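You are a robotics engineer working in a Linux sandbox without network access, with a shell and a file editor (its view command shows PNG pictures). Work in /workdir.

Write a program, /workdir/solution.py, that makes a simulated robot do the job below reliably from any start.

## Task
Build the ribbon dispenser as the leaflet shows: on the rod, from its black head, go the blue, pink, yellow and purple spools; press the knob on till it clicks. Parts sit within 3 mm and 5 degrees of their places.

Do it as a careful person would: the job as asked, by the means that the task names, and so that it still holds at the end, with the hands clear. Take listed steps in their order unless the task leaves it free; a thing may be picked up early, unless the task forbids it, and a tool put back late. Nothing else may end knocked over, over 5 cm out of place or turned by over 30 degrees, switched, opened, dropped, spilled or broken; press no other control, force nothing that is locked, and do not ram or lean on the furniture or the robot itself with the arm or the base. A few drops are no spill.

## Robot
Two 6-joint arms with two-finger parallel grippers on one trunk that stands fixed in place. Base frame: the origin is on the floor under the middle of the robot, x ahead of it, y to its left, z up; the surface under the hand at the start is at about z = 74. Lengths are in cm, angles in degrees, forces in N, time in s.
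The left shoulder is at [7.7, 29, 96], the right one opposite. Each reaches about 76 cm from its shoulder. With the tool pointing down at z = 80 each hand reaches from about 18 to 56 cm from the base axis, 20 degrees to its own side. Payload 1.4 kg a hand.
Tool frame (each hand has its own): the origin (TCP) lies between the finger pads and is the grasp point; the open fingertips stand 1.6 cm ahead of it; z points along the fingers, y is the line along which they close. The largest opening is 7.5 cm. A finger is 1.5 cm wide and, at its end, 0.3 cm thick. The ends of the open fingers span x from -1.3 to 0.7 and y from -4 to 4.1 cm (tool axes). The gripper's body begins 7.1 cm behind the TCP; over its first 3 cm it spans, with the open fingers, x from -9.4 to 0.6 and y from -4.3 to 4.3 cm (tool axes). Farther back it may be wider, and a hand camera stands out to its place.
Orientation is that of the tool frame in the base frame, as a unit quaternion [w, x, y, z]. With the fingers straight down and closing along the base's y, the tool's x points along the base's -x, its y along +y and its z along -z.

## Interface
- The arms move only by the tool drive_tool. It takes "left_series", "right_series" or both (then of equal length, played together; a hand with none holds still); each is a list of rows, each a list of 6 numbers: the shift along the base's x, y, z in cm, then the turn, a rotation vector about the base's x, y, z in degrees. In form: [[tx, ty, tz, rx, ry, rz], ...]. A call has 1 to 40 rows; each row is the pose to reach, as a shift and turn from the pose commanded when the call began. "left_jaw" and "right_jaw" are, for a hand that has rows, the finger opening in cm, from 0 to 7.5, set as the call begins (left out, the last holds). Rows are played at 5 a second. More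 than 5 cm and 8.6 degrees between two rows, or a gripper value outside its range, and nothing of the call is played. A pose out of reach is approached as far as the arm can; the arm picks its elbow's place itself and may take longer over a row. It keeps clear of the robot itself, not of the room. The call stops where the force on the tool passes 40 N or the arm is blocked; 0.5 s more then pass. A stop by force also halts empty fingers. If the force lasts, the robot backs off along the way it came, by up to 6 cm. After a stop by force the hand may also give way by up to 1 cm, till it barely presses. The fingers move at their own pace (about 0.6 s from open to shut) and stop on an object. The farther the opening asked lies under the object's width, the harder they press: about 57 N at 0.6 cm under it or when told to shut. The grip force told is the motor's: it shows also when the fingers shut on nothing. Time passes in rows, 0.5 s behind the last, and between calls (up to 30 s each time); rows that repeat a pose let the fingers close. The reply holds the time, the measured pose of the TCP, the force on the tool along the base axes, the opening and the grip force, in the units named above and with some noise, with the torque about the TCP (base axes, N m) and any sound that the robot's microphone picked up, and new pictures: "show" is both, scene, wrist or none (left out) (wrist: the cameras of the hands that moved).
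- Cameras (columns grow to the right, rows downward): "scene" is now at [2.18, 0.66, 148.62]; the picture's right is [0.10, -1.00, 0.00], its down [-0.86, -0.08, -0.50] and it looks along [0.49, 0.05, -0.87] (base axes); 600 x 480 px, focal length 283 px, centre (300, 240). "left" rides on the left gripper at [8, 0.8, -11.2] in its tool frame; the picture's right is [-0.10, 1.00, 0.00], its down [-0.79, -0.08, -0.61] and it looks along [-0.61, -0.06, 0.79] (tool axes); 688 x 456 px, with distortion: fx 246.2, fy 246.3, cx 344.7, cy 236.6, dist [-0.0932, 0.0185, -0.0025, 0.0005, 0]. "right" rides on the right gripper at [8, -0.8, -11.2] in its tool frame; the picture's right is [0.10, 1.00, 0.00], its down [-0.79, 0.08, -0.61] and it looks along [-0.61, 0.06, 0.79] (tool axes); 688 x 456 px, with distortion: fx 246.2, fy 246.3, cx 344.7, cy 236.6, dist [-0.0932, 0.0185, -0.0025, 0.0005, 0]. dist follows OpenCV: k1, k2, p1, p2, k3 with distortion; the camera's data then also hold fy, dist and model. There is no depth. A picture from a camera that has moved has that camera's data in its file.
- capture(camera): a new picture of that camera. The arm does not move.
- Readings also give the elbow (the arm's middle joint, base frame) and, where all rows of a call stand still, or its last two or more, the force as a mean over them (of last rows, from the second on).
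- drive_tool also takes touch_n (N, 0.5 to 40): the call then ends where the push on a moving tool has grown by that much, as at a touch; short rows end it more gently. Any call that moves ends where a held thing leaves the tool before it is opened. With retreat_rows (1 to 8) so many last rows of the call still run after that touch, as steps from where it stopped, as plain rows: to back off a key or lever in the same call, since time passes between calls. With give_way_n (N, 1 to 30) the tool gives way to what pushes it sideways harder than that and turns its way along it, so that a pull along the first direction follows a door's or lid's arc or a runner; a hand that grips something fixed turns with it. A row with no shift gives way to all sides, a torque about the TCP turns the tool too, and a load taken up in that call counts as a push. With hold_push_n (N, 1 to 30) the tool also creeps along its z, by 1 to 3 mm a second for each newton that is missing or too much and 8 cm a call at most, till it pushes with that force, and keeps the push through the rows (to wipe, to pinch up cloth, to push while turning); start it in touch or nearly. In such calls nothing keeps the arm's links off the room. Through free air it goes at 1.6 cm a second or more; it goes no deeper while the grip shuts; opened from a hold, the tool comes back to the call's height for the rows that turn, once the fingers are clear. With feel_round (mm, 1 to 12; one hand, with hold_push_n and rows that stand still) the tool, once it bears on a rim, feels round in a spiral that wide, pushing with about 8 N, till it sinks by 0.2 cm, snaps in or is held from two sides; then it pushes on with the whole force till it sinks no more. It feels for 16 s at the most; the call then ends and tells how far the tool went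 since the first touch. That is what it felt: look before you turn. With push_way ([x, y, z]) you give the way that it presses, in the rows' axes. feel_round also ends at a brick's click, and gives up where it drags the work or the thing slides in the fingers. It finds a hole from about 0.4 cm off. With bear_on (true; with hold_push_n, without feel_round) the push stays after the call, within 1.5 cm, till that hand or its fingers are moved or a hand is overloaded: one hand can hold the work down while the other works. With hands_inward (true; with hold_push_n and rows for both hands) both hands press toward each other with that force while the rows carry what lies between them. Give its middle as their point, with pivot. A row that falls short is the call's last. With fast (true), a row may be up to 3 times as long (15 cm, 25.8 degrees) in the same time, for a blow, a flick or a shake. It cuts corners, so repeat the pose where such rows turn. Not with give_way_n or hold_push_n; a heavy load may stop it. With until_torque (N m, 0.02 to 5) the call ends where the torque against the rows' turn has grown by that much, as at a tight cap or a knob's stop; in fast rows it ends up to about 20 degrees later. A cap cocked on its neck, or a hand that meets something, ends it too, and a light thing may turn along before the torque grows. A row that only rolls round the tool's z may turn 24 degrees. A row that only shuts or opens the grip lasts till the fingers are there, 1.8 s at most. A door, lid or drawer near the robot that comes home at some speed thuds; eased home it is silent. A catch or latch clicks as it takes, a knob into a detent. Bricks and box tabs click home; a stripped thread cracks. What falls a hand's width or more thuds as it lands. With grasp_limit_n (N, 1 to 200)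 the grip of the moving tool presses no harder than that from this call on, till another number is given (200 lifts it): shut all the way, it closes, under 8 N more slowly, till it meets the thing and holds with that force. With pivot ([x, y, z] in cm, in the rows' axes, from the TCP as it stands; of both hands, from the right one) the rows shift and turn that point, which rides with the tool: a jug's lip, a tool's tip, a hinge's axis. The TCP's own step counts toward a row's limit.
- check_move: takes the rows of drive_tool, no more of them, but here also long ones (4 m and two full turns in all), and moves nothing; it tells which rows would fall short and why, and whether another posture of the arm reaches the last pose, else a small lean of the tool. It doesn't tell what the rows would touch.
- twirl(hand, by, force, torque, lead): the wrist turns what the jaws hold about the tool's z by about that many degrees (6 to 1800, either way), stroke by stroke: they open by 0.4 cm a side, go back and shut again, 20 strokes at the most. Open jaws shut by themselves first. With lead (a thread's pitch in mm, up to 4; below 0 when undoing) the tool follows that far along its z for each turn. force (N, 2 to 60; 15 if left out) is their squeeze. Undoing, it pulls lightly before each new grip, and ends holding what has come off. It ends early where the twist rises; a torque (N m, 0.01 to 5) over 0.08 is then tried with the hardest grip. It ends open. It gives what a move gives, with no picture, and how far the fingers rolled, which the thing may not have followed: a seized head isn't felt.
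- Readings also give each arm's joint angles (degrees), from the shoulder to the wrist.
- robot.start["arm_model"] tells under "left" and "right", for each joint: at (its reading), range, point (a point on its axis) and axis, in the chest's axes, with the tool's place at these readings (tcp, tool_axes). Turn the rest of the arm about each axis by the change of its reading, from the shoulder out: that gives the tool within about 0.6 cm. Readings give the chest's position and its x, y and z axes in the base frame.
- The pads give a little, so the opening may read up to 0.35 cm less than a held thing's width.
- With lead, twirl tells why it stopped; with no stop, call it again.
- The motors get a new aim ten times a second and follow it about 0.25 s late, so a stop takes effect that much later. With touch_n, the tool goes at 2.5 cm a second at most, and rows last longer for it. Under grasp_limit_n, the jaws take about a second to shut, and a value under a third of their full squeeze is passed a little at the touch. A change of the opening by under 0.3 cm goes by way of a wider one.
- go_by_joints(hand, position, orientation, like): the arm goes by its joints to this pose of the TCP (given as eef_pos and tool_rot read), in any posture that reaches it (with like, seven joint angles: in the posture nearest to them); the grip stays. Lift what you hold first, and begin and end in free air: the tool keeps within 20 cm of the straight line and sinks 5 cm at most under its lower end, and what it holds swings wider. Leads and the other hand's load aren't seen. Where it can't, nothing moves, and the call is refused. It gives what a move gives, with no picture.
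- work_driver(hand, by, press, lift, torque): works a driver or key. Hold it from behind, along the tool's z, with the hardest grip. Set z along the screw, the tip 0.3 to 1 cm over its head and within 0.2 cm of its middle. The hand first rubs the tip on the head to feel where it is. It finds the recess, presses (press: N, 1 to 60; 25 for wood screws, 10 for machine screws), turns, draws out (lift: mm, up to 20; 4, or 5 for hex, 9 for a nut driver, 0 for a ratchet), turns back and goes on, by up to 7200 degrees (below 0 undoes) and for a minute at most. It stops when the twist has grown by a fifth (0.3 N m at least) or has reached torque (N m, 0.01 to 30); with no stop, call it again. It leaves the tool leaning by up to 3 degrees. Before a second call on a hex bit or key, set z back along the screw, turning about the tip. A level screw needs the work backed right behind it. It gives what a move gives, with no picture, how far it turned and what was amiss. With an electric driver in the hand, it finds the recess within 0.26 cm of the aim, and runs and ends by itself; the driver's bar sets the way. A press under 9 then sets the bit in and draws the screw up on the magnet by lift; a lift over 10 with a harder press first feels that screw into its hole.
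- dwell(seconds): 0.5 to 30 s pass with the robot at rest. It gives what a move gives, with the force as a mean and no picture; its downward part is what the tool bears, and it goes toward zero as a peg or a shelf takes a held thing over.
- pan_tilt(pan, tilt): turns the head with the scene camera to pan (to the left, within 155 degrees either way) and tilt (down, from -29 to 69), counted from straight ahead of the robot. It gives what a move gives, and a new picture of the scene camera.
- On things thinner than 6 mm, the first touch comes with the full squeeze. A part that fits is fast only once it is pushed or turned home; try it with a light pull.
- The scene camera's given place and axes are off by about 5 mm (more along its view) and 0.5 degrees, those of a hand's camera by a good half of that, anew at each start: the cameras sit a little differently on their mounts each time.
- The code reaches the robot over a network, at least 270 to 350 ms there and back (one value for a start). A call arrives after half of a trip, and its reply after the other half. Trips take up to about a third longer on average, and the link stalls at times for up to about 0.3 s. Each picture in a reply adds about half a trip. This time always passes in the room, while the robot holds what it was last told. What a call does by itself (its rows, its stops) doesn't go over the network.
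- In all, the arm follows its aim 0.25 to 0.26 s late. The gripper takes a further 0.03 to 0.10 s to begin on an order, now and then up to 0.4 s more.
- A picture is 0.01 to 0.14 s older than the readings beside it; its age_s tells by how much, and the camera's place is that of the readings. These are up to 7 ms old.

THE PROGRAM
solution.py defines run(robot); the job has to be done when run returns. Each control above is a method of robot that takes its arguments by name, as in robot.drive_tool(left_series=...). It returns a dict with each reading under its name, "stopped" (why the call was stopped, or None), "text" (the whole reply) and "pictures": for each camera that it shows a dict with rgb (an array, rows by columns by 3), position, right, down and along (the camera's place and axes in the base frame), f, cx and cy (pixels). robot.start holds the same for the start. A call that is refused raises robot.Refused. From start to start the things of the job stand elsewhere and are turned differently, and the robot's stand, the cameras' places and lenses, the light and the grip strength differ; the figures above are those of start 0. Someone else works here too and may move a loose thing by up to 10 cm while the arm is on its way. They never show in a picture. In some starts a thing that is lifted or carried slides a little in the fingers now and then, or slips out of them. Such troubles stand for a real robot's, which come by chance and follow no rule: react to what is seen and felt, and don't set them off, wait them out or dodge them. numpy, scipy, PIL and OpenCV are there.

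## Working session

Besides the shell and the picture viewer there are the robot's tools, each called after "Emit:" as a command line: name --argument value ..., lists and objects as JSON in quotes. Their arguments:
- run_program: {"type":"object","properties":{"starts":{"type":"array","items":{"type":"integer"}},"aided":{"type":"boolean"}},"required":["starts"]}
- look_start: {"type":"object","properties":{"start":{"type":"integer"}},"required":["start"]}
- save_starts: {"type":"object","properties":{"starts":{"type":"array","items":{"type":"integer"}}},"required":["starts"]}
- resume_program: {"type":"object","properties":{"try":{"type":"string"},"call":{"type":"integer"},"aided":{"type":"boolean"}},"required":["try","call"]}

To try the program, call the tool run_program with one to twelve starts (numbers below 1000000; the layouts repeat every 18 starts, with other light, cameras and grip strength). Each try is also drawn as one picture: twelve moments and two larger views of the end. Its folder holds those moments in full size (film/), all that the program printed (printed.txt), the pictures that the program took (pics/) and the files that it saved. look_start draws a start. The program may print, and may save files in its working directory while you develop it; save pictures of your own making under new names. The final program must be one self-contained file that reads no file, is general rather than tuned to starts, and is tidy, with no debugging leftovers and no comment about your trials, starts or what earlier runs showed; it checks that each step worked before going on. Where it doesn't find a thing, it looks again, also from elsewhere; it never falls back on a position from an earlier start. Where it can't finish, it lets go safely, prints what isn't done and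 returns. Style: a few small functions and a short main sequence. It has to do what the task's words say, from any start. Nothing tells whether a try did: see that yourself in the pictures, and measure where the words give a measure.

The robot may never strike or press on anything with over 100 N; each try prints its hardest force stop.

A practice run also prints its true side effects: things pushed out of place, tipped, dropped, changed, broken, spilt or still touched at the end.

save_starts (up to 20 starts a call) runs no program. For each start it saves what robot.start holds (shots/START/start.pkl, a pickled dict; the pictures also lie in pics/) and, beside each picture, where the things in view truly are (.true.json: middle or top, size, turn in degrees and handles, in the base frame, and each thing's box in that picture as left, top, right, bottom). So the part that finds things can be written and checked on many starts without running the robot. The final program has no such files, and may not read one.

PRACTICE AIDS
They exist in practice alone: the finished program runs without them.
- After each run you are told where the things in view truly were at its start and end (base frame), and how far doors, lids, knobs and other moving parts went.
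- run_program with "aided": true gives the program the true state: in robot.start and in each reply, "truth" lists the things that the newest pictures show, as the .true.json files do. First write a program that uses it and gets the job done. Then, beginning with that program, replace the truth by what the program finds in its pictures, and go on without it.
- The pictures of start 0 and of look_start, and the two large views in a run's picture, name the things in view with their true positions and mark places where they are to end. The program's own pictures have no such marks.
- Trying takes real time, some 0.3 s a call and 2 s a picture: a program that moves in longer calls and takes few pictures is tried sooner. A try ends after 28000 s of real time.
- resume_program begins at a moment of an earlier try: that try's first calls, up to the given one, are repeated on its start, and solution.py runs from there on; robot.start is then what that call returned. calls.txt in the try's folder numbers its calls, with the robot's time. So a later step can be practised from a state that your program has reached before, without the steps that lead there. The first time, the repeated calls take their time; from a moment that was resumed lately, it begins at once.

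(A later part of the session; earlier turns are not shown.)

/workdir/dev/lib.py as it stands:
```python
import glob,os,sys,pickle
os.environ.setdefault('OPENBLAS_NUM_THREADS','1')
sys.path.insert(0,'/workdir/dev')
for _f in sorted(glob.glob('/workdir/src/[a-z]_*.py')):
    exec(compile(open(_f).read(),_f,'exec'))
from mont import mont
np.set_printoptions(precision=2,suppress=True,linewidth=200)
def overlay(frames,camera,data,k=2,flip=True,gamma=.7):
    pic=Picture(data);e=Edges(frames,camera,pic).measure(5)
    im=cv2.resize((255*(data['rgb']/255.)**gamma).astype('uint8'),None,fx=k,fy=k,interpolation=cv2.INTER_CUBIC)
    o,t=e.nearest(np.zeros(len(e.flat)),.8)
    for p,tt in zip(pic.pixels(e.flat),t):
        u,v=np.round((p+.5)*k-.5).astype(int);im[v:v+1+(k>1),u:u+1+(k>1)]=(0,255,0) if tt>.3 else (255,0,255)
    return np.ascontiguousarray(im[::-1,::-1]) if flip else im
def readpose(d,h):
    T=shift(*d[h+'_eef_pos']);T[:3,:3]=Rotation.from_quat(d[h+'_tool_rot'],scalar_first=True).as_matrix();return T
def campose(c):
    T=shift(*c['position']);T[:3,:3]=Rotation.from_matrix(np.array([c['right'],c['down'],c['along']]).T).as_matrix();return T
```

```bash
cd /workdir && cat src/j_steps.py; ls dev; cat dev/dbg.py
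```

```text
# ---------------------------------------------------------------- the leaflet's steps

SLIDING = grips(5.2, shift(z=-0.2), (108, 100, 116, 92, 124), 1.15)  # these touch neither neighbour of a spool


def unsettle(job, share=1.0):
    """Allows for a touch: the base slides, the uprights lean in their slots, and other parts slide between them."""
    job.scene.loosen(job.base, (np.array([0.15, 0.3, 0]) * share, (0, 0, share)))
    for part in job.seated(job.parts):
        if part in job.uprights:
            job.scene.loosen(part, ((0.02, 0, 0.01), (2.5 * share, 0.1, 0.3)), part.pose @ shift(z=0.7))
        else:
            job.scene.loosen(part, ((0.01, 0.2 * share, 0.01), 0.3), job.base.pose @ shift(*part.local[:3, 3]))


def seat(job, part, y=None):
    """Notes that the part sits where the other parts hold it: in its place, or slid along to that y."""
    slid = shift() if y is None else shift(y=y - part.home[1, 3])
    job.scene.put(part, job.base, job.base.pose @ slid @ part.home, (0.03, 0.3))


def stand_by(job, arm, places, yaw, dip, *unsure):
    """Lets a free hand look at places of the base, from the front turned by yaw."""
    watch(job, arm, apply(job.base.pose, places), rotvec(job.base.pose)[2] + yaw, dip, 21)
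    job.look(arm, job.base, *unsure)
    if job.other(arm).held in unsure:
        follow_slide(job, job.other(arm), job.arms)


def check(job, part, home, length, degrees):
    if is_missing(part) or not is_at(part, job.base.pose @ home, length, degrees):
        raise Trouble(f"the {part.name} is not where it should be")


def leave(job, arm, eyes, home, length):
    """Lets go of the part, draws the hand away, and sees that the part has stayed in its place."""
    part = arm.held
    release(arm)
    withdraw(arm)
    job.scene.put(part, job.board, job.base.pose @ home, (0.12, 1.5))
    unsettle(job, 0.6)
    job.look(eyes, job.base, part)
    check(job, part, home, length, 6)
    seat(job, part, (inv(job.base.pose) @ part.pose)[1, 3] if part not in job.uprights else None)


def dip_in(job, arm, depth):
    """Sweeps a corner of the upright's foot inward into its slot, then along it till the whole foot drops in."""
    part, side = arm.held, -np.sign(arm.held.home[1, 3])
    rim = part.home @ shift(z=BASE_TOP - SLOT_FLOOR)
    end = 1 if arm.reach(job.base.pose @ rim @ shift(0.35) @ turn(y=4) @ inv(part.local)) > 2 else -1
    leaning = turn(-3 * side, 4 * end)
    align(job, arm, job.base, rim @ shift(-0.5 * end, -0.3 * side, 0.6) @ leaning, 0.15, 0.8, [arm, job.other(arm)])
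    for x, y, z, sway in ((-0.5, -0.3, 0, 0), (-0.5, 0.65, -depth, 0.6), (0.35, 0.15, 0.03 - depth, 0.6)):
        guide(arm, job.base.pose @ rim @ shift(x * end, y * side, z) @ leaning, sway=sway, pivot=UPRIGHT_TOP)
    guide(arm, job.base.pose @ rim @ shift(0.25 * end, 0, -0.7), sway=0.6, pivot=UPRIGHT_TOP)
    unsettle(job)
    job.scene.loosen(part, ((0.05, 0.02, 0.05), (0.2, 2.5, 0.2)), arm.tool.pose)
    job.look(job.other(arm), job.base, part)
    return miss(part, job.base.pose @ rim)[2] > 0.38


def set_upright(job, part):
    arm = fetch(job, part, part.home, 3.5)
    helper = job.other(arm)
    stand_by(job, helper, apply(part.home, [(x, -0.6 * arm.sign, 2.5) for x in (-2.5, 0, 2.5)]), 60 * arm.sign, 35, part)
    align(job, arm, job.base, shift(z=2.7) @ part.home, 0.35, 1.5, [arm, helper])
    if not any(dip_in(job, arm, depth) for depth in (0.08, 0.22, -0.05)):
        raise Trouble("the upright does not go into its slot")
    align(job, arm, job.base, shift(z=0.1) @ part.home, 0.4, 4, [helper], free=False)
    check(job, part, part.home, 0.6, 6)
    leave(job, arm, helper, part.home, 0.35)


def set_spool(job, part):
    """Lowers a spool into the free end of the cradle and slides it left; the pink one pushes the blue one home."""
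    y = np.interp(part.home[1, 3], SPOOL_YS[:0:-1], (-4.15, -1.4, 1.55))
    seated = job.seated([spool for spool in job.spools if spool is not part])
    home, beside = shift(y=y - part.home[1, 3]) @ part.home, min((spool.local[1, 3] for spool in seated), default=SLOT_Y)
    aside = np.clip(beside - SPOOL_WIDE - 0.7, -4.25, y) - y
    above = max(aside, -3.6 - y)
    arm = fetch(job, part, home, 7.8, above)
    align(job, arm, job.base, shift(y=above, z=5.8) @ home, 0.3, 2)
    if above > aside:
        align(job, arm, job.base, shift(y=aside, z=5.5) @ home, 0.15, 1.5)
    align(job, arm, job.base, shift(y=aside, z=0.45) @ home, 0.3, 2)
    check(job, part, shift(y=aside, z=0.45) @ home, 0.7, 8)
    guide(arm, job.base.pose @ shift(z=0.15) @ home)
    for count, pushed in enumerate(seated[::-1], 1):
        seat(job, pushed, max(pushed.local[1, 3], y + count * SPOOL_WIDE))
    leave(job, arm, arm, home, 0.7)


def gauge(job, camera, spool):
    """Where along the cradle a spool sits, from where its colour ends toward the middle."""
    y, eye = spool.home[1, 3], apply(inv(job.base.pose), camera.place)
    phases = np.arctan2(eye[2] - CRADLE_Z, eye[0]) + np.linspace(-0.3, 0.7, 24)[:, None]
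    band = 2.55 * np.cos(phases), y - np.sign(y) * np.linspace(0, 2.8, 140), CRADLE_Z + 2.55 * np.sin(phases)
    seen = apply(inv(camera.pose) @ job.base.pose, np.stack(np.broadcast_arrays(*band), -1))
    colours = job.pictures[camera].sample(seen[..., :2] / seen[..., 2:]).mean(0)
    own, neighbour = colours[:25].mean(0), colours[-25:].mean(0)
    if angle((np.log(own + 2) @ TINT)[1:], tint_of(spool.shape[0].paint)[1:]) > 35:
        raise Trouble(f"the {spool.name} is not seen in its place")
    share = (colours ** 1.4 @ np.linalg.pinv([own ** 1.4, neighbour ** 1.4, np.ones(3)]))[:, 0]
    return y - np.sign(y) * (2.8 * np.mean(share > 0.5) - SPOOL_WIDE / 2)


def space_spools(job, limits=(0.13, 0.16, 0.19, 0.22)):
    """Slides the inner spools, and with them the outer ones, till all four are seen in their places."""
    for limit in limits:
        job.left.park()
        unsettle(job)
        stand_by(job, job.right, [(-2, y, 7) for y in SPOOL_YS], 0, 40, *job.uprights)
        if job.seated([job.handle]) and is_missing(job.handle):
            job.lose(job.handle)
            raise Trouble("the handle has come off")
        ys = np.array([gauge(job, job.right.camera, spool) for spool in job.spools])
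        for spool, y in zip(job.spools, ys):
            seat(job, spool, y)
        offs = (ys - SPOOL_YS) * np.sign(SPOOL_YS)
        offs[[0, 3]] = np.minimum(offs[[0, 3]], 0)
        if max(abs(offs)) < limit:
            return
        outer, inner, side = (0, 1, 1) if abs(offs).argmax() < 2 else (3, 2, -1)
        spool = job.spools[inner]
        arm = take_hold(job, spool, job.arms, SLIDING)
        job.scene.put(spool, arm.tool, job.base.pose @ shift(y=offs[inner] * side) @ spool.home, (0.02, 0.1))
        for beyond in (0.22 * (offs[outer] < -0.1), 0, 0):
            guide(arm, job.base.pose @ shift(y=beyond * side) @ spool.home, free=True)
        release(arm)
        seat(job, spool)
        withdraw(arm)
    raise Trouble("the spools do not stay in their places")


def mouth(job, upright):
    """Where the rod enters an upright; z runs along the line through both holes."""
    right, left = (apply(part.pose, HOLE_Z * Z) for part in job.uprights)
    way = unit(right - left)
    return pose_of(apply(upright.pose, HOLE_Z * Z) - 0.5 * way, [np.cross(Z, way), Z, way])


def feed(job, upright, depth, sway=0.0):
    """Moves the rod's tip to that depth in an upright's hole, and tells where in the hole it is then seen."""
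    goal = mouth(job, upright) @ shift(z=depth - ROD_END)
    goal = goal @ shift(z=min((inv(job.base.pose) @ goal)[1, 3] - HEAD_Y, 0))
    guide(job.left, goal, free=depth < 0 and upright is job.uprights[1], sway=sway)
    unsettle(job)
    for eye in (job.right, job.left):
        job.look(eye, job.base, *job.uprights)
    if upright is job.uprights[1]:
        follow_slide(job, job.left, job.arms)
    tip = apply(inv(mouth(job, upright)) @ job.rod.pose, ROD_END * Z)
    if norm(tip[:2]) > 0.7:
        raise Trouble("the rod is out of line")
    return tip


def thread(job, upright):
    """Takes the rod's thin tip, and then the step behind it, through an upright."""
    tip = -Z
    for attempt in range(6):
        if tip[2] < 0.35:
            for _ in range(3):
                if norm(feed(job, upright, -0.4)[:2]) < 0.15:
                    break
            tip = feed(job, upright, 0.8, 1.8 * (attempt > 0))
        else:
            tip = feed(job, upright, 2.2, 1.6)
        if tip[2] > ROD_END - ROD_STEP + 0.35:
            return
    raise Trouble("the rod does not go through an upright")


def set_rod(job, part):
    fetch(job, part, shift(y=0.5) @ part.home, 0, ROD_END + 1, [job.left])
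    for yaw, dip in ((30, 58), (0, 22)):
        stand_by(job, job.right, [(-2.6, SLOT_Y, AXIS_Z), (-0.5, 10, 5.7), (-0.5, 14, 5.7)], yaw, dip, part)
    align(job, job.left, job.base, shift(y=ROD_END + 0.6) @ part.home, 0.25, 0.8, job.arms)
    job.scene.put(part, job.left.tool, part.pose, (0.02, 0.1))
    thread(job, job.uprights[1])
    stand_by(job, job.right, [(0, -7.2, AXIS_Z), (-2.7, -4, AXIS_Z)], 50, 25)
    thread(job, job.uprights[0])
    feed(job, job.uprights[0], 3)
    check(job, part, part.home, 0.6, 4)
    release(job.left)
    seat(job, part)
    withdraw(job.left)


def press_together(job, force):
    """Lets both hands push toward each other, and ease off again."""
    still = [[0.0] * 6] * 8
    for push in (force, 1):
        job.call("drive_tool", left_series=still, right_series=still, hands_inward=True, hold_push_n=push)
    for arm in job.arms:
        arm.aim, arm.checks = arm.reading.pose, 0


def set_knob(job, part):
    """The right hand presses the knob on while the left one holds the rod by its head."""
    fetch(job, part, part.home, 0, -2.4, [job.right])
    unsettle(job)
    stand_by(job, job.left, [(-2.6, -SLOT_Y, AXIS_Z), (-0.3, KNOB_Y, AXIS_Z)], -15, 22, part, job.rod)
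    align(job, job.right, job.base, shift(y=-1.8) @ part.home, 0.3, 1.5, [job.right, job.left])
    take_hold(job, job.rod, [job.left], job.rod.grips)
    guide(job.left, job.base.pose @ job.rod.home)
    seat(job, job.left.let_go())
    job.sounds = ""
    for force, sway in ((7, 0), (10, 1.0), (16, 1.6), (24, 2.2)):
        unsettle(job)
        job.look(job.right, job.base)
        align(job, job.right, job.base, shift(y=-1.45, z=-0.04) @ part.home, 0.1, 1.5)
        guide(job.right, job.base.pose @ shift(y=-0.5, z=-0.04) @ part.home, sway=sway, pivot=ROD_END)
        press_together(job, force)
        if "snap" in job.sounds or "click" in job.sounds:
            break
    else:
        raise Trouble("the knob does not click")
    job.left.grip(job.left.width + 1.3)
    release(job.right)
    seat(job, part)
    for arm in job.arms:
        withdraw(arm)


def on_peg(upright, rise, tilt):
    """The handle's pose in the base with a hole that far above the upright's peg, and tilted about that hole."""
    peg = apply(upright.local, PEG_TOP * Z)
    return shift(*peg + rise * Z) @ turn(tilt) @ shift(0, -np.sign(peg[1]) * SLOT_Y, 0.6)


def set_handle(job, part):
    """Hooks the handle on the peg that leans more, draws that along till the other peg fits, and presses it down."""
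    arm = fetch(job, part, part.home, 3.2)
    eyes = [arm, job.other(arm)]
    unsettle(job)
    stand_by(job, eyes[1], [(-1.2, y, HANDLE_Z) for y in (-SLOT_Y, 0, SLOT_Y)], 0, 22, part, *job.uprights)
    second, first = sorted(job.uprights, key=lambda upright: abs(on_peg(upright, 0, 0)[1, 3]))
    tilt = -4 * np.sign(first.home[1, 3])
    align(job, arm, job.base, on_peg(first, 0.35, tilt), 0.12, 0.8, eyes)
    guide(arm, job.base.pose @ on_peg(first, -0.6, tilt))
    align(job, arm, job.base, on_peg(second, 0.25, tilt), 0.15, 1.2, eyes, free=False)
    guide(arm, job.base.pose @ on_peg(second, -0.7, 0))
    guide(arm, job.base.pose @ shift(z=-0.1) @ part.home)
    unsettle(job)
    job.scene.loosen(part, ((0.2, 0.02, 0.2), (0.2, 4, 0.2)), arm.tool.pose)
    job.look(eyes[1], part, *job.uprights)
    check(job, part, part.home, 0.45, 3)
    leave(job, *eyes, part.home, 0.45)


def look_over(job):
    """Sees that the spools and the handle have stayed in their places, and mends what has not."""
    if not job.seated([job.handle]):
        set_handle(job, job.handle)
    space_spools(job, (0.23, 0.23, 0.25))
__pycache__
build
cmp.py
dbg.py
edgefit.py
ex.py
fingfit.py
go
good_035.py
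kin.py
lg
lib.py
meas.py
mont.py
p.py
q
s2
sm
sub.py
t1.py
t2.py
t3.py
t4.py
t5.py
t6.py
tr.py
zoom.py
"""dev hooks: logging, overlays, checkpoints"""
import lib,time,copy
from lib import *
import builtins
import functools
class _U(pickle.Unpickler):
    def find_class(s,m,n):
        if n=='Grip' and s.old:return collections.namedtuple('Grip','a b c d',defaults=(None,)*2)
        return super().find_class(m,n)
def unpickle(path):
    for old in (False,True):
        try:u=_U(open(path,'rb'));u.old=old;r=u.load()
        except TypeError:continue
        return r
def log_to_file():
    f=open('log.txt','a',buffering=1);real=builtins.print
    def pr(*a,**k):real(*a,**{**k,'file':f})
    lib.print=pr;globals()['print']=pr
    return pr
ST={'n':0,'t':0,'cpu':time.process_time()}
_call=Job.call
def call(self,control,**a):
    r=_call(self,control,**a);ST['n']+=1;ST['t']=r.get('time',ST['t'])
    if r.get('truth'):ST['truth']=r['truth']
    if r.get('pictures'):ST['pic']=r['pictures']
    extra=[l for l in r['text'].splitlines() if not l.startswith(('left_','right_','left joints','right joints','time','chest','head','pictures','truth','stops so'))]
    if extra and control!='capture':print(f"  [{ST['n']}]",control,str(extra)[:260])
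    return r
Job.call=call
def snap(job,name):
    r,job.robot=job.robot,None;p,job.pictures=job.pictures,{}
    pickle.dump((job,ST['n']),open(name,'wb'));job.robot=r;job.pictures=p
def lite(job):
    return [(job.scene.frames.index(f.parent) if f.parent else None,f.local.copy()) for f in job.scene.frames],job.scene.spread.astype('float32')
def save(job,cam,data,tag):
    im=overlay(job.scene.frames,cam,data,flip=tag!='scene')
    cv2.imwrite(f"o{ST['n']:04d}_{tag}.jpg",im[...,::-1],[cv2.IMWRITE_JPEG_QUALITY,88,cv2.IMWRITE_JPEG_SAMPLING_FACTOR,cv2.IMWRITE_JPEG_SAMPLING_FACTOR_444])
_look=Job.look
def look(self,arm,*u):
    before=arm.tool.pose;st=lite(self)
    try:_look(self,arm,*u)
    finally:
        save(self,arm.camera,ST['pic'][arm.side],arm.side)
        pickle.dump((st,lite(self)[0],arm.side,[self.scene.frames.index(f) for f in u],ST['pic'][arm.side],ST.get('truth')),open(f"l{ST['n']:04d}.pkl",'wb'))
        print(f"  [{ST['n']}] look {arm.side[0]}",between(before,arm.tool.pose),' '.join(f'{f.name[:4]} {f.shown:.0f}/{f.match:.2f}' for f in [self.board,self.base,*u]))
Job.look=look
def rel(job,f,ref=None):
    T=inv((ref or job.base).pose)@f.pose;return np.r_[T[:3,3],rotvec(T)]
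def resume(robot,path):
    job,ST['n']=unpickle(path);job.robot=robot;job.sounds=''
    new=Job(Fake(pickle.load(open('/workdir/shots/0/start.pkl','rb'))))
    for f,g in zip(job.scene.frames,new.scene.frames):
        for a in job.arms:
            if a.held is f and getattr(a,'hold',None) and a.hold.grip in f.grips:a.hold=a.hold._replace(grip=g.grips[f.grips.index(a.hold.grip)])
        f.home,f.twins,f.rests,f.grips,f.odd_grips=g.home,g.twins,g.rests,g.grips,g.odd_grips
        if 'hand' not in f.name:f.shape,f.skin=g.shape,g.skin
        for k,v in g.__dict__.items():f.__dict__.setdefault(k,v)
    for a,b in ((job,new),(job.left,new.left),(job.right,new.right)):
        for k,v in b.__dict__.items():a.__dict__.setdefault(k,v)
    return job
class Fake:
    def __init__(s,start):s.start=start
    def pan_tilt(s,**k):return s.start
def nominal(job,s=0):
    B=job.board.pose
    P=[shift(3.5,0,0),shift(3.5,16.5,.2),shift(3.5,22.5,.2),shift(4.5,-25,1.3),shift(-4,-16,1.3),shift(4.5,-16,1.3),shift(-4,-25,1.3),shift(-5.8,29.5,2)@turn(90),shift(-6,-10,.9),shift(-6,2,.6)]
    if s%18==3:P[8]=shift(-15.4,5,.3)
    if s%18==13:P[9]=shift(-15.2,12.6,0)@turn(z=-4)
    return P
def load_look(run,n,job=None,after=True):
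    job=job or pickle.load(open(f'/workdir/runs/{run}/survey.pkl','rb'))[0]
    st,aft,side,u,pic,truth=pickle.load(open(f'/workdir/runs/{run}/l{n:04d}.pkl','rb'))
    for f,(p,l) in zip(job.scene.frames,aft if after else st[0]):f.parent,f.local=(None if p is None else job.scene.frames[p]),l
    job.scene.spread=st[1].astype(float);arm=job.left if side=='left' else job.right
    job.pictures[arm.camera]=Picture(pic)
    return job,arm,pic,[job.scene.frames[k] for k in u],truth

_overview=Job.overview
def overview(self,*a,**k):
    _overview(self,*a,**k)
    if not isinstance(self.robot,Fake):pickle.dump(ST['pic']['scene'],open(f"s{ST['n']:04d}.pkl",'wb'))
Job.overview=overview

_play=Arm.play
def play(self,commands,jaw=None,**o):
    drops=ST.get('drops',{})
    if self.held and sys._getframe(2).f_code.co_name=='travel':
        k=self.job.parts.index(self.held)
        if drops.get(k) and (u:=drops[k].pop(0)):
            n=max(2,min(int(u*len(commands)) if u<1 else u,len(commands)-5));part=self.held;print('DROP',part.name,n,'of',len(commands))
            _play(self,commands[:n]);part.pinched,p=-9,part.pinched
            _play(self,commands[n:n+4],self.width+2.5);part.pinched=p
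            commands,jaw=(commands[n+4:]+commands[-1:]*6)[:6],0
    try:return _play(self,commands,jaw,**o)
    finally:print(f"  [{ST['n']}] {self.side[0]} {sys._getframe(1).f_code.co_name} {len(commands)} t{ST['t']:.0f} lag",between(commands[-1],self.reading.pose),'w%.2f'%self.width,self.force.round(0))
Arm.play=play
def traced(name,after=None):
    f=getattr(lib,name)
    @functools.wraps(f)
    def g(*a,**k):
        print(name,*[getattr(x,'name',getattr(x,'side','')) for x in a]);r=f(*a,**k)
        if after:after(r,*a)
        return r
    setattr(lib,name,g);globals()[name]=g
for _n in ('pick','regrip','find','set_upright','set_spool','watch','space_spools','set_rod','set_knob','set_handle','recover','put_back'):traced(_n)
traced('feed',lambda r,job,*a:print('   tip',a[1:],r,job.base.local[:3,3]))
_gauge=lib.gauge
def gauge(job,cam,s):
    y=_gauge(job,cam,s);ST['g']=ST.get('g',[])[-3:]+[round(float(y),2)]
    if s is job.spools[3]:print('GAUGE',ST['g'],true_state())
    return y
lib.gauge=gauge
traced('spot',lambda r,job,cam,f,*_:print('   ',r,'%.2f'%f.score,rel(job,f,job.board)))
traced('spot_fallen',lambda r,job,f,v:print('   %.2f'%r,rel(job,f,job.board),sorted([round(float(x[0]),2) for x in f.found])[::-1][:4]))
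_is_at=lib.is_at
def is_at(part,goal,l,d):
    print('      miss',part.name[:6],miss(part,goal));return _is_at(part,goal,l,d)
lib.is_at=is_at
_te=Job.tell_ends
def te(self,f,*a):
    b,p=f.right_way_round,f.pose
    try:_te(self,f,*a)
    finally:
        if abs(b-f.right_way_round)>.5:print('   ends',f.name,'%.1f -> %.1f'%(b,f.right_way_round),'FLIP' if p[:3,2]@f.pose[:3,2]<0 else '')
Job.tell_ends=te
_fu=Job.follow_up
def fu(self,cam,f):
    p=f.pose;m=f.match;_fu(self,cam,f);print('  FOLLOW',f.name,'%.0f %.2f %.2f'%(f.shown,m,f.match),between(p,f.pose))
Job.follow_up=fu
def state(job):
    return ' '.join(f"{f.name[:2]}{f.local[1,3]:.2f}" if f not in job.uprights else f"peg{apply(f.local,PEG_TOP*Z)[1]:.2f}" for f in job.seated(job.parts))
def true_state():
    T={t['name']+str(t['centre'][1]>0)*('upright' in t['name']):t['centre'] for t in ST.get('truth') or []};b=T.get('dispenser base',[0,0,0])
    return ' '.join(f"{n[:2] if 'spool' in n[-6:] else n[-5:]}{c[1]-b[1]:.1f}" for n,c in T.items() if abs(c[0]-b[0])<1 and abs(c[1]-b[1])<9)
_persist=lib.persist
def persist(job,task,*a):
    ST['step']=ST.get('step',-1)+1
    if ST['step']<ST.get('skip',0):return True
    if ST['step']>=ST.get('stop',99):return False
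    r=_persist(job,task,*a);snap(job,f"step{ST['step']}.pkl")
    print(f"STEP {ST['step']} {task.__name__} {r} call {ST['n']} t{ST['t']:.0f} cpu{time.process_time():.0f}",state(job),'|',true_state())
    return r
lib.persist=persist
def go(robot,run=None,after=None,stop=99,troubles=8,drops={}):
    """runs the whole job, or resumes behind a step"""
    log_to_file();ST['stop']=stop;ST['drops']=drops
    if isinstance(drops,list):
        r=np.random.default_rng();ST['drops']={}
        for k in drops:ST['drops'].setdefault(k,[]).append(int(r.integers(7,26)))
    if run:
        job=resume(robot,run if run.endswith('.pkl') else f'/workdir/runs/{run}/step{after}.pkl');ST['skip']=after+1
        real=lib.Job
        def once(r):lib.Job=real;return job
        lib.Job=once
    _rec=lib.recover
    def rec(job,keep):
        ST['tr']=ST.get('tr',0)+1;snap(job,f"tr{ST['n']}.pkl")
        if ST['tr']>troubles and sys.exc_info()[0]:raise SystemExit
        _rec(job,keep)
    lib.recover=rec
    try:lib.run(robot)
    except SystemExit:print('GAVE UP')
    except Exception:
        import traceback;print('GAVE UP CRASH',traceback.format_exc());builtins.print('CRASH')
_fs=lib.follow_slide
def fs(job,arm,eyes):
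    part=arm.held;l=part.local
    try:_fs(job,arm,eyes)
    finally:print('   inhand',part.name,between(arm.hold.grip.tool,inv(part.local)),'SLIDE %s'%between(l,part.local) if l is not part.local else '')
lib.follow_slide=fs
```

```bash
cd /workdir && cat dev/lg dev/q dev/s2 dev/t3.py; grep -n "set_knob\|STEP" runs/040_start8/log.txt | head -40
```

```text
#!/bin/bash
# lg RUN [from] [to]: compact log
f=/workdir/runs/$1/log.txt
sed -n "${2:-1},${3:-\$}p" $f | sed -E 's/\[ +/[/g; s/ +\]/]/g; s/([^0-9])0\.([0-9])/\1.\2/g; s/-0\.([] ])/0\1/g; s/([0-9])\.([] ])/\1\2/g' | tr -s ' '
#!/bin/bash
# q RUN from to: log without moves
/workdir/dev/lg "$@" | grep -vE " (drive|grip) [0-9]+ t|stops so far[^,]*, [^,]*$|^watch|^recover|out of reach, app" | cut -c1-${W:-135}
#!/bin/bash
# short summary: troubles, follow-ups that moved something, last step and gauge
for r in "$@"; do echo "== $r"; /workdir/dev/sm $r | grep -vE "^==|\[0 0 0 0 0 0\]|heard: snap|the held thing left|heard: thud" | awk '/STEP/{split($0,a," ");s=s" "a[2]":"a[6];l=$0;next} /GAUGE/{g++;G=$0;next} /reach/{if(r++>0)next} {print} END{print s;print l;print g" x "G}'; done
import sys;sys.path.insert(0,'/workdir/dev')
from dbg import *
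import dbg,glob,re
job=resume(None,'runs/037_start29/step0.pkl')
for a in sys.argv[1:]:
    ns=sorted(int(f[-8:-4]) for f in glob.glob(f'runs/{a}/l0*.pkl'));out=[];t=time.time();cnt=0
    for n in ns:
        if n+1 in ns:continue
        eyes=[load_look(a,k,job)[1] for k in (n-1,n) if k in ns]
        for arm in job.arms:
            arm.held=next((p for p in job.parts if p.parent is arm.tool),None)
            for f in arm.fingers:f.pinched=bool(arm.held)
        for arm in job.arms:
            if part:=arm.held:
                l=part.local;arm.hold=Hold(0,0,arm,Grip(0,inv(l),1,np.eye(4)));cnt+=1
                try:dbg._fs(job,arm,eyes)
                except Trouble:pass
                near=max([f[0] for f in part.found if not f[1]],default=-99);far=max([f[0] for f in part.found if f[1]],default=-99)
                if far>near-2:out.append('%s%d(%.0f>%.0f)'%(part.name[:2],n,near,far)+(str(between(inv(l),inv(part.local)).round(1)) if far>near else ''))
    print(a,cnt,*out,'%.0fs'%(time.time()-t))
53:STEP 0 survey True call 13 t89 cpu40  | 
101:STEP 1 set_upright True call 44 t187 cpu54 peg-6.10 | False-6.1  base0.0
165:STEP 2 set_upright True call 84 t304 cpu69 peg-6.08 peg6.10 | False-6.1 tTrue6.1  base0.0
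206:STEP 3 set_spool True call 112 t399 cpu87 peg-6.01 peg6.40 bl1.47 | False-6.1 tTrue6.1 bl1.4  base0.0
246:STEP 4 set_spool True call 139 t488 cpu104 peg-6.05 peg6.29 bl4.23 pi1.66 | False-6.1 tTrue6.1 bl4.2 pi1.6  base0.0
287:STEP 5 set_spool True call 167 t581 cpu122 peg-6.03 peg6.29 bl4.33 pi1.65 ye-1.40 | False-6.1 tTrue6.1 bl4.2 pi1.6 ye-1.4  base0.0
415:STEP 6 set_spool True call 254 t910 cpu175 peg-6.08 peg6.39 bl4.33 pi1.66 ye-1.37 pu-4.29 | False-6.1 tTrue6.1 bl4.2 pi1.6 ye-1.4 pu-4.3  base0.0
439:STEP 7 space_spools True call 271 t962 cpu179 peg-6.14 peg6.17 bl4.20 pi1.40 ye-1.38 pu-4.26 | False-6.1 tTrue6.1 bl4.2 pi1.3 ye-1.4 pu-4.3  base0.0
542:STEP 8 set_rod True call 336 t1185 cpu213 peg-6.08 peg6.10 bl4.09 pi1.34 ye-1.36 pu-3.98 ro6.70 | False-6.1 tTrue6.1 bl4.2 pi1.3 ye-1.4 pu-4.3 l rod0.5  base0.0
543:set_knob  knob
555:set_knob: the knob slipped out of the fingers
562:set_knob  knob
676:set_knob: the knob does not click
682:set_knob  knob
771:set_knob: the knob does not click
777:set_knob  knob
888:set_knob: the knob does not click
894:set_knob  knob
987:set_knob: the knob does not click
999:set_knob  knob
1071:STEP 9 set_knob True call 700 t2284 cpu373 peg-5.01 peg6.17 bl4.10 pi1.40 ye-1.37 pu-3.96 ro6.70 kn-7.60 | False6.1 bl4.3 pi1.7 ye-0.9 pu-3.5 l rod0.5  knob-7.4  base0.0
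1113:STEP 10 space_spools True call 733 t2399 cpu390 peg-4.78 peg6.13 bl4.28 pi1.24 ye-1.48 pu-4.10 ro6.75 kn-7.38 | False6.1 bl4.3 pi1.3 ye-1.5 pu-4.1 l rod0.5  knob-7.4  base0.0
```

```bash
cd /workdir && grep -h "heard\|hands\|press" runs/03[5-9]_*/log.txt runs/040_*/log.txt | grep -v thud | cut -c1-300 | head -70
```

```text
  [302] drive_tool ['heard: snap']
  [404] drive_tool ['heard: snap']
  [340] drive_tool ['heard: snap']
  [332] drive_tool ['heard: snap']
  [293] drive_tool ['heard: snap']
  [372] drive_tool ['heard: snap']
  [344] drive_tool ['heard: snap']
  [401] drive_tool ['heard: snap']
  [695] drive_tool ['heard: snap']
```

```bash
cd /workdir && dev/lg 040_start8 562 682 | cut -c1-170; sed -n '383,396p' runs/040_start8/calls.txt | cut -c1-300
```

```text
set_knob knob
find knob
spot camera knob
 True .38 [-5.97 -9.65 .9 -.01 -.01 .38]
watch right 
 [352] r drive 24 t1243 lag [-.08 -.09 .08 .23 .44 .02] w.55 [0 0 0]
 [353] look r [-.15 .02 -.03 .05 .46 .03] boar 303/.70 base 57/.75
spot_fallen knob 
 ends knob 3.0 -> 4.2 
 ends knob 4.2 -> 8.8 
 .54 [-5.91 -9.6 .74 -.39 4.37 .4] [.54, .46, .36, .35]
 [354] r drive 24 t1251 lag [.16 0 -.05 -.26 .17 -.32] w.55 [0 1 0]
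watch left 
 [356] l drive 52 t1264 lag [-.01 -.14 .19 -.18 -.25 -.29] w.52 [-1 2 0]
 [357] look l [.07 -.06 -.18 -.4 .05 .28] boar 196/.72 base 90/.83
spot_fallen knob 
 ends knob 3.0 -> 4.2 
 ends knob 4.2 -> 8.9 
 ends knob 8.9 -> 14.2 
 .65 [-5.9 -9.63 .79 .73 3.86 .34] [.65, .5, .48, .43]
pick knob 
 [359] l drive 52 t1282 lag [.05 -.13 .07 .14 -.4 .26] w.52 [0 0 0]
 [360] r drive 37 t1291 lag [-.07 .06 -.07 .4 .25 -.33] w4.03 [0 -1 1]
 FOLLOW handle 111 .28 .56 [-.11 .19 -.13 -.7 -.72 0]
 ends knob 14.2 -> 19.6 
 [361] look r [.14 .04 .11 -.59 -.5 -.29] boar 180/.64 base 145/.45 knob 25/.69
 [362] r drive 17 t1299 lag [.11 .04 -.01 .03 0 -.21] w4.03 [1 1 1]
 [363] look r [-.03 .03 -.05 -.09 -.04 .28] boar 66/.71 base 145/.46 knob 26/.55
 [364] r drive 10 t1303 lag [.03 -.05 .03 -.09 .13 -.1] w4.03 [0 0 0]
 [365] r grip 2 t1304 lag [.04 -.02 .07 .05 .06 -.03] w2.22 [0 0 0]
 [367] r drive 43 t1316 lag [-.09 -.03 .1 -.27 -.36 0] w2.22 [0 0 1]
 [368] look r [-.05 -.2 .01 .42 .34 .05] boar 73/.63 base 68/.46 knob 16/.97
 inhand knob [-.03 -.01 .06 .02 .12 -.06] 
watch left 
 [370] l drive 47 t1330 lag [-.01 -.13 .31 .08 .16 -.35] w.52 [0 0 1]
 [371] look l [-.09 .16 .02 -.17 -.41 -.64] boar 237/.74 base 110/.71 base 110/.71 knob 27/.42 rod 25/.53
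 inhand knob [-.04 -.01 .07 .12 -2.13 -.06] 
 [372] r drive 11 t1335 lag [.02 .01 .07 -.13 -.16 -.05] w2.22 [0 0 0]
 [373] look r [-.11 .09 -.01 0 -.2 -.03] boar 73/.66 base 73/.44 knob 16/.92
 FOLLOW knob 29 .28 .28 [0 0 0 0 0 0]
 [374] look l [.06 -.01 .01 -.05 .12 .19] boar 243/.74 base 127/.70 knob 29/.28
 inhand knob [-.05 -.02 .04 .15 -2.22 -.05] 
 miss knob [.14 -.1 -.06 .18 0 .29]
pick rod 
 [376] l drive 42 t1350 lag [.03 -.06 .19 .09 .18 .19] w4.03 [0 0 0]
 [377] look l [-.11 -.15 .14 .43 .23 .08] boar 87/.61 base 66/.79 rod 6/.61
 [378] l drive 17 t1355 lag [.08 -.18 .11 -.49 -.12 -.03] w4.03 [-1 0 0]
 [379] look l [.06 .16 .06 -.04 -.09 -.03] boar 78/.59 base 58/.68 rod 0/1.00
 [380] l drive 10 t1359 lag [-.04 0 -.01 -.05 .1 .05] w4.03 [-1 -1 -1]
 [381] l grip 2 t1360 lag [.04 -.02 .05 .01 .16 .07] w2.26 [-1 0 0]
 [382] l drive 10 t1364 lag [-.01 0 -.01 .06 .15 .01] w2.26 [0 0 0]
 [383] look r [0 .02 .01 -.01 -.07 -.02] boar 71/.66 base 73/.52 base 73/.52
 [384] r drive 10 t1367 lag [-.13 .06 -.08 .05 .03 .04] w2.22 [0 0 -1]
 [385] look r [.04 -.06 -.02 -.03 -.01 -.11] boar 68/.68 base 75/.57 knob 16/.95
 inhand knob [-.05 -.03 .04 .15 -2.08 -.05] 
 miss knob [.09 .05 .09 -.06 0 .05]
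 [386] r drive 10 t1371 lag [0 .03 -.02 .06 -.07 .1] w2.22 [-1 0 0]
 [387] look r [-.01 .05 .06 .03 -.07 .01] boar 70/.66 base 80/.51 knob 15/.96
 inhand knob [-.05 -.03 .04 .14 -2.08 -.05] 
 miss knob [.03 -.06 -.04 -.09 0 -.14]
 [388] r drive 11 t1376 lag [.07 -.06 .07 .14 .08 .09] w2.22 [1 -1 0]
 [391] look r [0 .03 .03 -.05 -.12 -.1] boar 70/.66 base 73/.53 base 73/.53
 [392] r drive 12 t1385 lag [.14 .25 .08 .96 -1.07 .54] w2.22 [0 1 0]
 [393] look r [-.04 .06 -.04 -.01 .02 .07] boar 68/.67 base 77/.56 knob 14/.97
 inhand knob [-.05 -.03 .03 .13 -2.08 -.05] 
 miss knob [-.09 -.28 -.07 -.93 .04 -.56]
 [394] r drive 10 t1389 lag [-.2 -.07 -.16 -.38 .89 -.02] w2.22 [1 0 0]
 [395] look r [-.03 -.02 0 .04 -.01 -.07] boar 69/.68 base 78/.60 knob 15/.94
 inhand knob [-.05 -.03 .03 .13 -2.07 -.05] 
 miss knob [.24 .12 .17 .35 -.01 .28]
 [396] r drive 10 t1393 lag [-.03 -.04 -.01 -.29 .3 .05] w2.22 [0 0 0]
 [397] look r [0 .03 0 0 .04 -.07] boar 70/.68 base 77/.57 knob 15/.95
 inhand knob [-.06 -.03 .03 .12 -2.08 -.05] 
 miss knob [.03 .04 .01 .3 -.01 .03]
 [398] r drive 33 t1402 lag [-.1 -.69 -.35 -1.92 .52 -.57] w2.22 [-2 -4 0]
 [399] r drive 10 t1404 lag [-.09 -.7 -.37 -2 .37 -.82] w2.22 [0 -3 0]
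 [402] look r [-.01 -.08 0 -.11 -.04 -.01] boar 69/.69 base 74/.61 base 74/.61
 [403] r drive 12 t1414 lag [.06 .46 .19 1.48 -.27 .77] w2.22 [1 0 -1]
 [404] look r [0 .03 -.03 .1 -.07 -.12] boar 70/.67 base 78/.56 knob 13/.96
 inhand knob [-.06 -.03 .01 .11 -2.23 -.05] 
 miss knob [-.05 -.48 -.19 -1.5 .05 -.71]
 [405] r drive 11 t1418 lag [.05 .24 .23 .99 .01 .24] w2.22 [-1 0 0]
 [406] look r [-.04 .14 .07 -.03 -.07 .31] boar 71/.65 base 77/.54 knob 14/.96
 inhand knob [-.06 -.03 0 .11 -2.21 -.04] 
 miss knob [0 -.36 -.32 -.95 .03 -.62]
 [407] r drive 10 t1422 lag [.03 .19 .2 .9 -.31 .27] w2.22 [-1 0 0]
 [408] look r [-.01 .05 -.02 .07 .05 -.07] boar 69/.69 base 79/.57 knob 14/.96
 inhand knob [-.06 -.03 -.01 .1 -2.18 -.05] 
 miss knob [-.01 -.23 -.2 -.99 .03 -.2]
 [409] r drive 10 t1426 lag [-.03 .09 .07 .36 .13 .06] w2.22 [0 0 1]
 [410] look r [.03 -.05 -.02 -.02 -.08 -.05] boar 69/.68 base 78/.56 knob 15/.96
 inhand knob [-.06 -.03 -.01 .1 -2.2 -.04] 
 miss knob [0 -.02 -.06 -.3 .01 -.02]
 [411] r drive 33 t1435 lag [-.05 -.7 -.26 -1.75 .22 -.5] w2.22 [-1 -3 0]
 [412] r drive 10 t1438 lag [-.03 -.62 -.37 -1.71 .26 -.58] w2.22 [-1 -4 0]
 [415] look r [-.03 -.08 .01 -.14 -.06 -.16] boar 69/.68 base 77/.61 base 77/.61
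 [416] r drive 12 t1447 lag [0 .19 .12 .98 -.07 .46] w2.22 [1 -3 0]
 [417] look r [0 -.05 -.01 -.07 .02 -.06] boar 70/.67 base 78/.59 knob 14/.96
 inhand knob [-.06 -.03 -.02 .09 -2.21 -.04] 
 miss knob [0 -.15 -.13 -.88 .03 -.56]
 [418] r drive 10 t1451 lag [-.01 .13 .02 .69 -.3 .03] w2.22 [2 -2 0]
 [419] look r [-.01 0 -.01 .04 .07 .04] boar 68/.68 base 80/.60 knob 14/.95
 inhand knob [-.06 -.03 -.02 .08 -2.18 -.04] 
 miss knob [.02 -.14 -.03 -.75 .02 -.05]
 [420] r drive 10 t1455 lag [0 .15 .06 .5 .25 .06] w2.22 [1 -2 -1]
 [421] look r [.01 0 0 -.04 -.01 0] boar 68/.68 base 80/.60 knob 14/.97
 inhand knob [-.06 -.03 -.02 .07 -2.19 -.04] 
 miss knob [0 -.16 -.06 -.45 .01 -.07]
 [422] r drive 10 t1459 lag [.02 .15 .08 .23 -.01 .06] w2.22 [2 -2 0]
 [423] look r [-.03 0 0 .03 -.03 .06] boar 69/.67 base 79/.60 knob 14/.97
 inhand knob [-.06 -.03 -.02 .07 -2.19 -.04] 
 miss knob [.02 -.14 -.09 -.26 .01 -.15]
 [424] r drive 33 t1468 lag [-.07 -.57 -.31 -1.65 .36 -.48] w2.22 [1 -7 1]
 [425] r drive 10 t1470 lag [-.07 -.56 -.28 -1.65 .36 -.48] w2.22 [2 -6 0]
set_knob: the knob does not click
recover 
 [428] l grip 2 t1477 lag [.19 .03 -.13 .1 -.4 .09] w3.26 [-1 3 1]
 [429] l drive 12 t1480 lag [.15 -.32 -.25 -.19 -.41 0] w3.26 [1 0 0]
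 [430] l drive 40 t1490 lag [.3 -.37 -.03 .29 -1.28 -1.29] w3.26 [1 0 0]
 [431] r drive 7 t1492 lag [.28 .67 .67 2.49 -.51 .4] w2.22 [-2 0 0]
set_knob knob
383 1364.0 s capture
384 1367.4 s drive_tool
385 1367.8 s capture
386 1371.4 s drive_tool
387 1371.9 s capture
388 1375.7 s drive_tool
389 1378.2 s drive_tool
390 1380.7 s drive_tool
391 1381.0 s capture
392 1385.0 s drive_tool
393 1385.4 s capture
394 1389.1 s drive_tool
395 1389.4 s capture
396 1393.0 s drive_tool
```

```bash
cd /workdir && cat dev/tr.py; python dev/tr.py 040_start8 knob,rod,upright,base 383 387 391 393 397 402 2>&1 | cut -c1-260; for r in 038_start3 038_start6 038_start11 038_start17 040_start14 040_start12 040_start10; do echo == $r; grep -B3 -A4 "heard: snap" runs/$r/log.txt | tr -s ' ' | cut -c1-200; done
```

```text
import sys;sys.path.insert(0,'/workdir/dev')
from dbg import *
# tr.py RUN names n... : truth (rel. to true base start) and model (rel. to model base)
job=resume(None,'runs/037_start29/step0.pkl')
for n in sys.argv[3:]:
    _,arm,pic,u,truth=load_look(sys.argv[1],int(n),job);s=f'{n}{arm.side[0]}'
    for k in sys.argv[2].split(','):
        s+=f' | {k} '+' '.join(str(np.round(t['centre'],2))+str(t.get('yaw',t.get('turn',''))) for t in truth if t['name'].endswith(k))
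        s+=' M'+' '.join(str(np.round(apply(p.pose,(p.skin.min(0)+p.skin.max(0))/2),2)) for p in job.parts+[job.base] if p.name.endswith(k))
    print(s)
383r | knob [ 44.9 -14.3  79.7]-179.0 M[ 45.04 -13.71  79.85] | rod [45.1 -4.5 79.7]-1.0 M[45.41 -3.9  79.79] | upright [ 45.  -11.2  80.6]-90.0 [45.   1.1 80.6]-90.0 M[ 45.24 -10.58  80.66] [45.55  1.86 80.68] | base [45.  -5.  76.1]-90.0 M[45.4  -4.25 76.15]
387r | knob [ 45.  -13.8  79.7]-180.0 M[ 45.13 -13.17  79.78] | rod [45.1 -4.5 79.7]-1.0 M[45.43 -3.83 79.79] | upright [ 45.  -11.2  80.6]-90.0 [45.   1.1 80.6]-90.0 M[ 45.23 -10.56  80.66] [45.57  1.93 80.68] | base [45.  -5.  76.1]-90.0 M[45.42 -4.18 76.15]
391r | knob [ 45.1 -12.6  79.7]180.0 M[ 45.24 -11.95  79.79] | rod [45.1 -4.7 79.6]0.0 M[45.46 -3.78 79.79] | upright [ 45.1 -11.1  80.6]-90.0 [45.   1.  80.6]-90.0 M[ 45.19 -10.48  80.67] [45.65  1.98 80.68] | base [45.  -5.  76.1]-90.0 M[45.44 -4.13 76.15]
393r | knob [ 45.1 -13.5  79.7]-180.0 M[ 45.21 -12.87  79.8 ] | rod [45.1 -4.7 79.6]0.0 M[45.45 -3.76 79.79] | upright [ 45.  -11.1  80.6]-90.0 [45.   1.  80.6]-90.0 M[ 45.18 -10.49  80.67] [45.63  2.   80.68] | base [45.  -5.  76.1]-90.0 M[45.44 -4.11 76.15]
397r | knob [ 45.  -13.8  79.6]-180.0 M[ 45.1  -13.14  79.72] | rod [45.1 -4.8 79.7]0.0 M[45.42 -3.71 79.79] | upright [ 45.1 -11.2  80.6]-90.0 [45.   0.9 80.6]-90.0 M[ 45.17 -10.47  80.68] [45.59  2.05 80.68] | base [45.  -5.  76.1]-90.0 M[45.41 -4.06 76.15]
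402r | knob [ 45.  -13.7  79.2]180.0 M[ 45.06 -12.98  79.29] | rod [45.1 -4.6 79.7]-2.0 M[45.41 -3.63 79.79] | upright [ 45.1 -11.1  80.6]-90.0 [45.   1.1 80.6]-90.0 M[ 45.16 -10.38  80.68] [45.56  2.13 80.68] | base [45.  -5.  76.1]-90.0 M[45.4  -3.98 76.15]
== 038_start3
 [330] look r [-0. 0.06 -0.03 -0. 0.13 0.1 ] boar 61/0.65 base 77/0.64 knob 15/0.88
 miss knob [ 0.02 -0.03 0.09 0.02 -0. -0.27]
 [331] r drive 11 t1054 lag [-0.02 0.08 -0.01 0.19 -0.14 0.14] w2.27 [ 0. -0. 0.]
 [332] drive_tool ['heard: snap']
 [334] l grip 2 t1060 lag [ 0.03 -0.17 0.06 -0.42 -0.11 -0.23] w3.56 [ 1. -0. 1.]
 [335] r grip 2 t1062 lag [ 0.03 0.06 0.04 0.32 -0.05 0.06] w3.56 [ 1. -0. 0.]
 [336] l drive 10 t1065 lag [-0.07 -0.25 -0.3 -0.49 -0.01 -0.08] w3.56 [ 1. 0. -2.]
 [337] r drive 10 t1067 lag [ 0.05 0.17 -0.14 0.11 0.04 0.11] w3.56 [-0. 1. -1.]
== 038_start6
 [291] look r [-0.04 -0. 0.04 -0.03 -0.06 0.03] boar 19/0.89 base 148/0.53 knob 27/0.38
 miss knob [-0.01 0.01 0.03 0.21 -0. -0.16]
 [292] r drive 11 t915 lag [ 0.03 0.02 -0.08 -0.19 0.08 0.08] w2.27 [-2. 0. 0.]
 [293] drive_tool ['heard: snap']
 [295] l grip 2 t922 lag [-0.06 -0.2 0.05 -0.32 0.14 -0.19] w3.56 [-1. 0. 1.]
 [296] r grip 2 t923 lag [ 0. 0.04 0.03 0.18 0.22 -0.01] w3.56 [-0. -0. -1.]
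 [297] l drive 10 t926 lag [ 0.05 -0.19 -0.12 -0.58 -0.27 -0.14] w3.56 [0. 0. 0.]
 [298] r drive 10 t929 lag [-0.08 0.05 -0.09 0.16 0.53 0.47] w3.56 [-0. 0. -2.]
== 038_start11
 [300] look r [ 0.06 -0.08 0. 0.01 0.12 -0.06] boar 16/0.91 base 171/0.55 knob 27/0.50
 miss knob [-0.02 0.03 -0.05 -0.38 -0. -0.36]
 [301] r drive 12 t982 lag [-0.03 -0.04 0.01 -0.11 0.07 -0.07] w2.22 [-0. 1. -1.]
 [302] drive_tool ['heard: snap']
 [304] l grip 2 t988 lag [-0.08 -0.37 0.1 -0.82 -0.03 -0.16] w3.57 [-0. 0. 0.]
 [305] r grip 2 t990 lag [-0.04 0.04 0.01 0.13 0.03 0.07] w3.51 [-0. -1. 1.]
 [306] l drive 10 t993 lag [-0.07 -0.35 -0.11 -0.57 -0.27 -0.21] w3.57 [-1. 1. -0.]
 [307] r drive 10 t996 lag [-0.17 0.08 -0.11 0.03 0.24 0.24] w3.51 [ 2. 1. -0.]
== 038_start17
 [402] look r [ 0.09 -0.06 0.02 0.11 -0.07 -0.12] boar 60/0.71 base 78/0.62 knob 16/0.95
 miss knob [-0.01 0.03 -0.06 -0.09 0. -0.12]
 [403] r drive 12 t1405 lag [ 0.07 0.05 0.08 0.01 -0.15 0.2 ] w2.21 [-1. -0. 0.]
 [404] drive_tool ['heard: snap']
 [406] l grip 2 t1412 lag [ 0.02 -0.19 0.05 -0.41 0.07 -0.08] w3.58 [-1. 1. 1.]
 [407] r grip 2 t1413 lag [ 0.03 0.12 0.1 0.18 -0.12 0.21] w3.53 [-0. -0. 0.]
 [408] l drive 10 t1416 lag [-0.05 -0.25 -0.15 -0.58 0.56 0.02] w3.58 [ 0. 0. -1.]
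 [409] r drive 10 t1419 lag [ 0.01 0.04 -0.24 0.11 0.04 0.11] w3.53 [ 0. 1. -1.]
== 040_start14
 inhand knob [-0.12 -0.04 0.01 -0.56 2.78 0.71] 
 miss knob [-0.05 0.04 0.23 0.72 -0. 0.07]
 [400] r drive 12 t1422 lag [ 0.03 -0.08 -0.14 -0.85 0.05 -0.1 ] w2.27 [-1. -1. 0.]
 [401] drive_tool ['heard: snap']
 [403] l grip 2 t1428 lag [-0.09 -0.51 0.09 -1.29 0.21 -0.51] w3.58 [-0. 1. 1.]
 [404] r grip 2 t1430 lag [-0.1 0.17 -0.01 0.27 -0.02 0.24] w3.55 [ 2. 0. -0.]
 [405] l drive 10 t1433 lag [ 0.24 -0.57 0.15 -1.56 -0.26 -0.68] w3.58 [ 1. 1. -1.]
 [406] r drive 10 t1436 lag [ 0.07 0.29 0.04 0.64 -0.28 0.47] w3.55 [-1. -1. -0.]
== 040_start12
 inhand knob [-0.03 0. -0.14 -0.14 -1.02 0.08] 
 miss knob [ 0.05 0.01 -0.01 0.06 -0. 0.18]
 [343] r drive 11 t1188 lag [ 0.01 -0.08 -0.05 0.06 -0.31 -0. ] w2.24 [ 2. -1. -1.]
 [344] drive_tool ['heard: snap']
 [346] l grip 2 t1195 lag [ 0.17 -0.02 -0.1 -0.25 -0.77 0.06] w3.56 [2. 1. 0.]
 [347] r grip 2 t1196 lag [-0.02 0.06 0.01 0.25 0.03 0.11] w3.54 [-0. -0. 0.]
 [348] l drive 10 t1199 lag [ 0.17 -0.13 -0.19 -0.54 -0.39 -0.09] w3.56 [ 0. 0. -1.]
 [349] r drive 10 t1202 lag [ 0.08 0.06 -0.32 0.18 -0.02 0.07] w3.54 [ 1. 1. -1.]
== 040_start10
 inhand knob [-0.11 -0.02 -0.22 0.34 0.74 0.15] 
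 miss knob [ 0.03 0.07 -0.05 0.22 -0. 0.2 ]
 [371] r drive 11 t1321 lag [ 0.05 -0.25 -0.04 -0.22 -0.05 -0.42] w2.23 [-0. 1. -0.]
 [372] drive_tool ['heard: snap']
 [374] l grip 2 t1327 lag [ 0.02 -0.26 0.08 -0.48 -0.02 -0.16] w3.58 [-1. 1. 1.]
 [375] r grip 2 t1329 lag [-0.02 0.09 0. 0.11 0.04 0.1 ] w3.52 [-1. -0. 0.]
 [376] l drive 10 t1332 lag [ 0.06 -0.34 -0.04 -1.06 -0.23 0.2 ] w3.58 [ 1. 0. -1.]
 [377] r drive 10 t1334 lag [ 0.22 0.26 -0.22 0.1 -0.1 0.03] w3.52 [ 0. 0. -0.]
```

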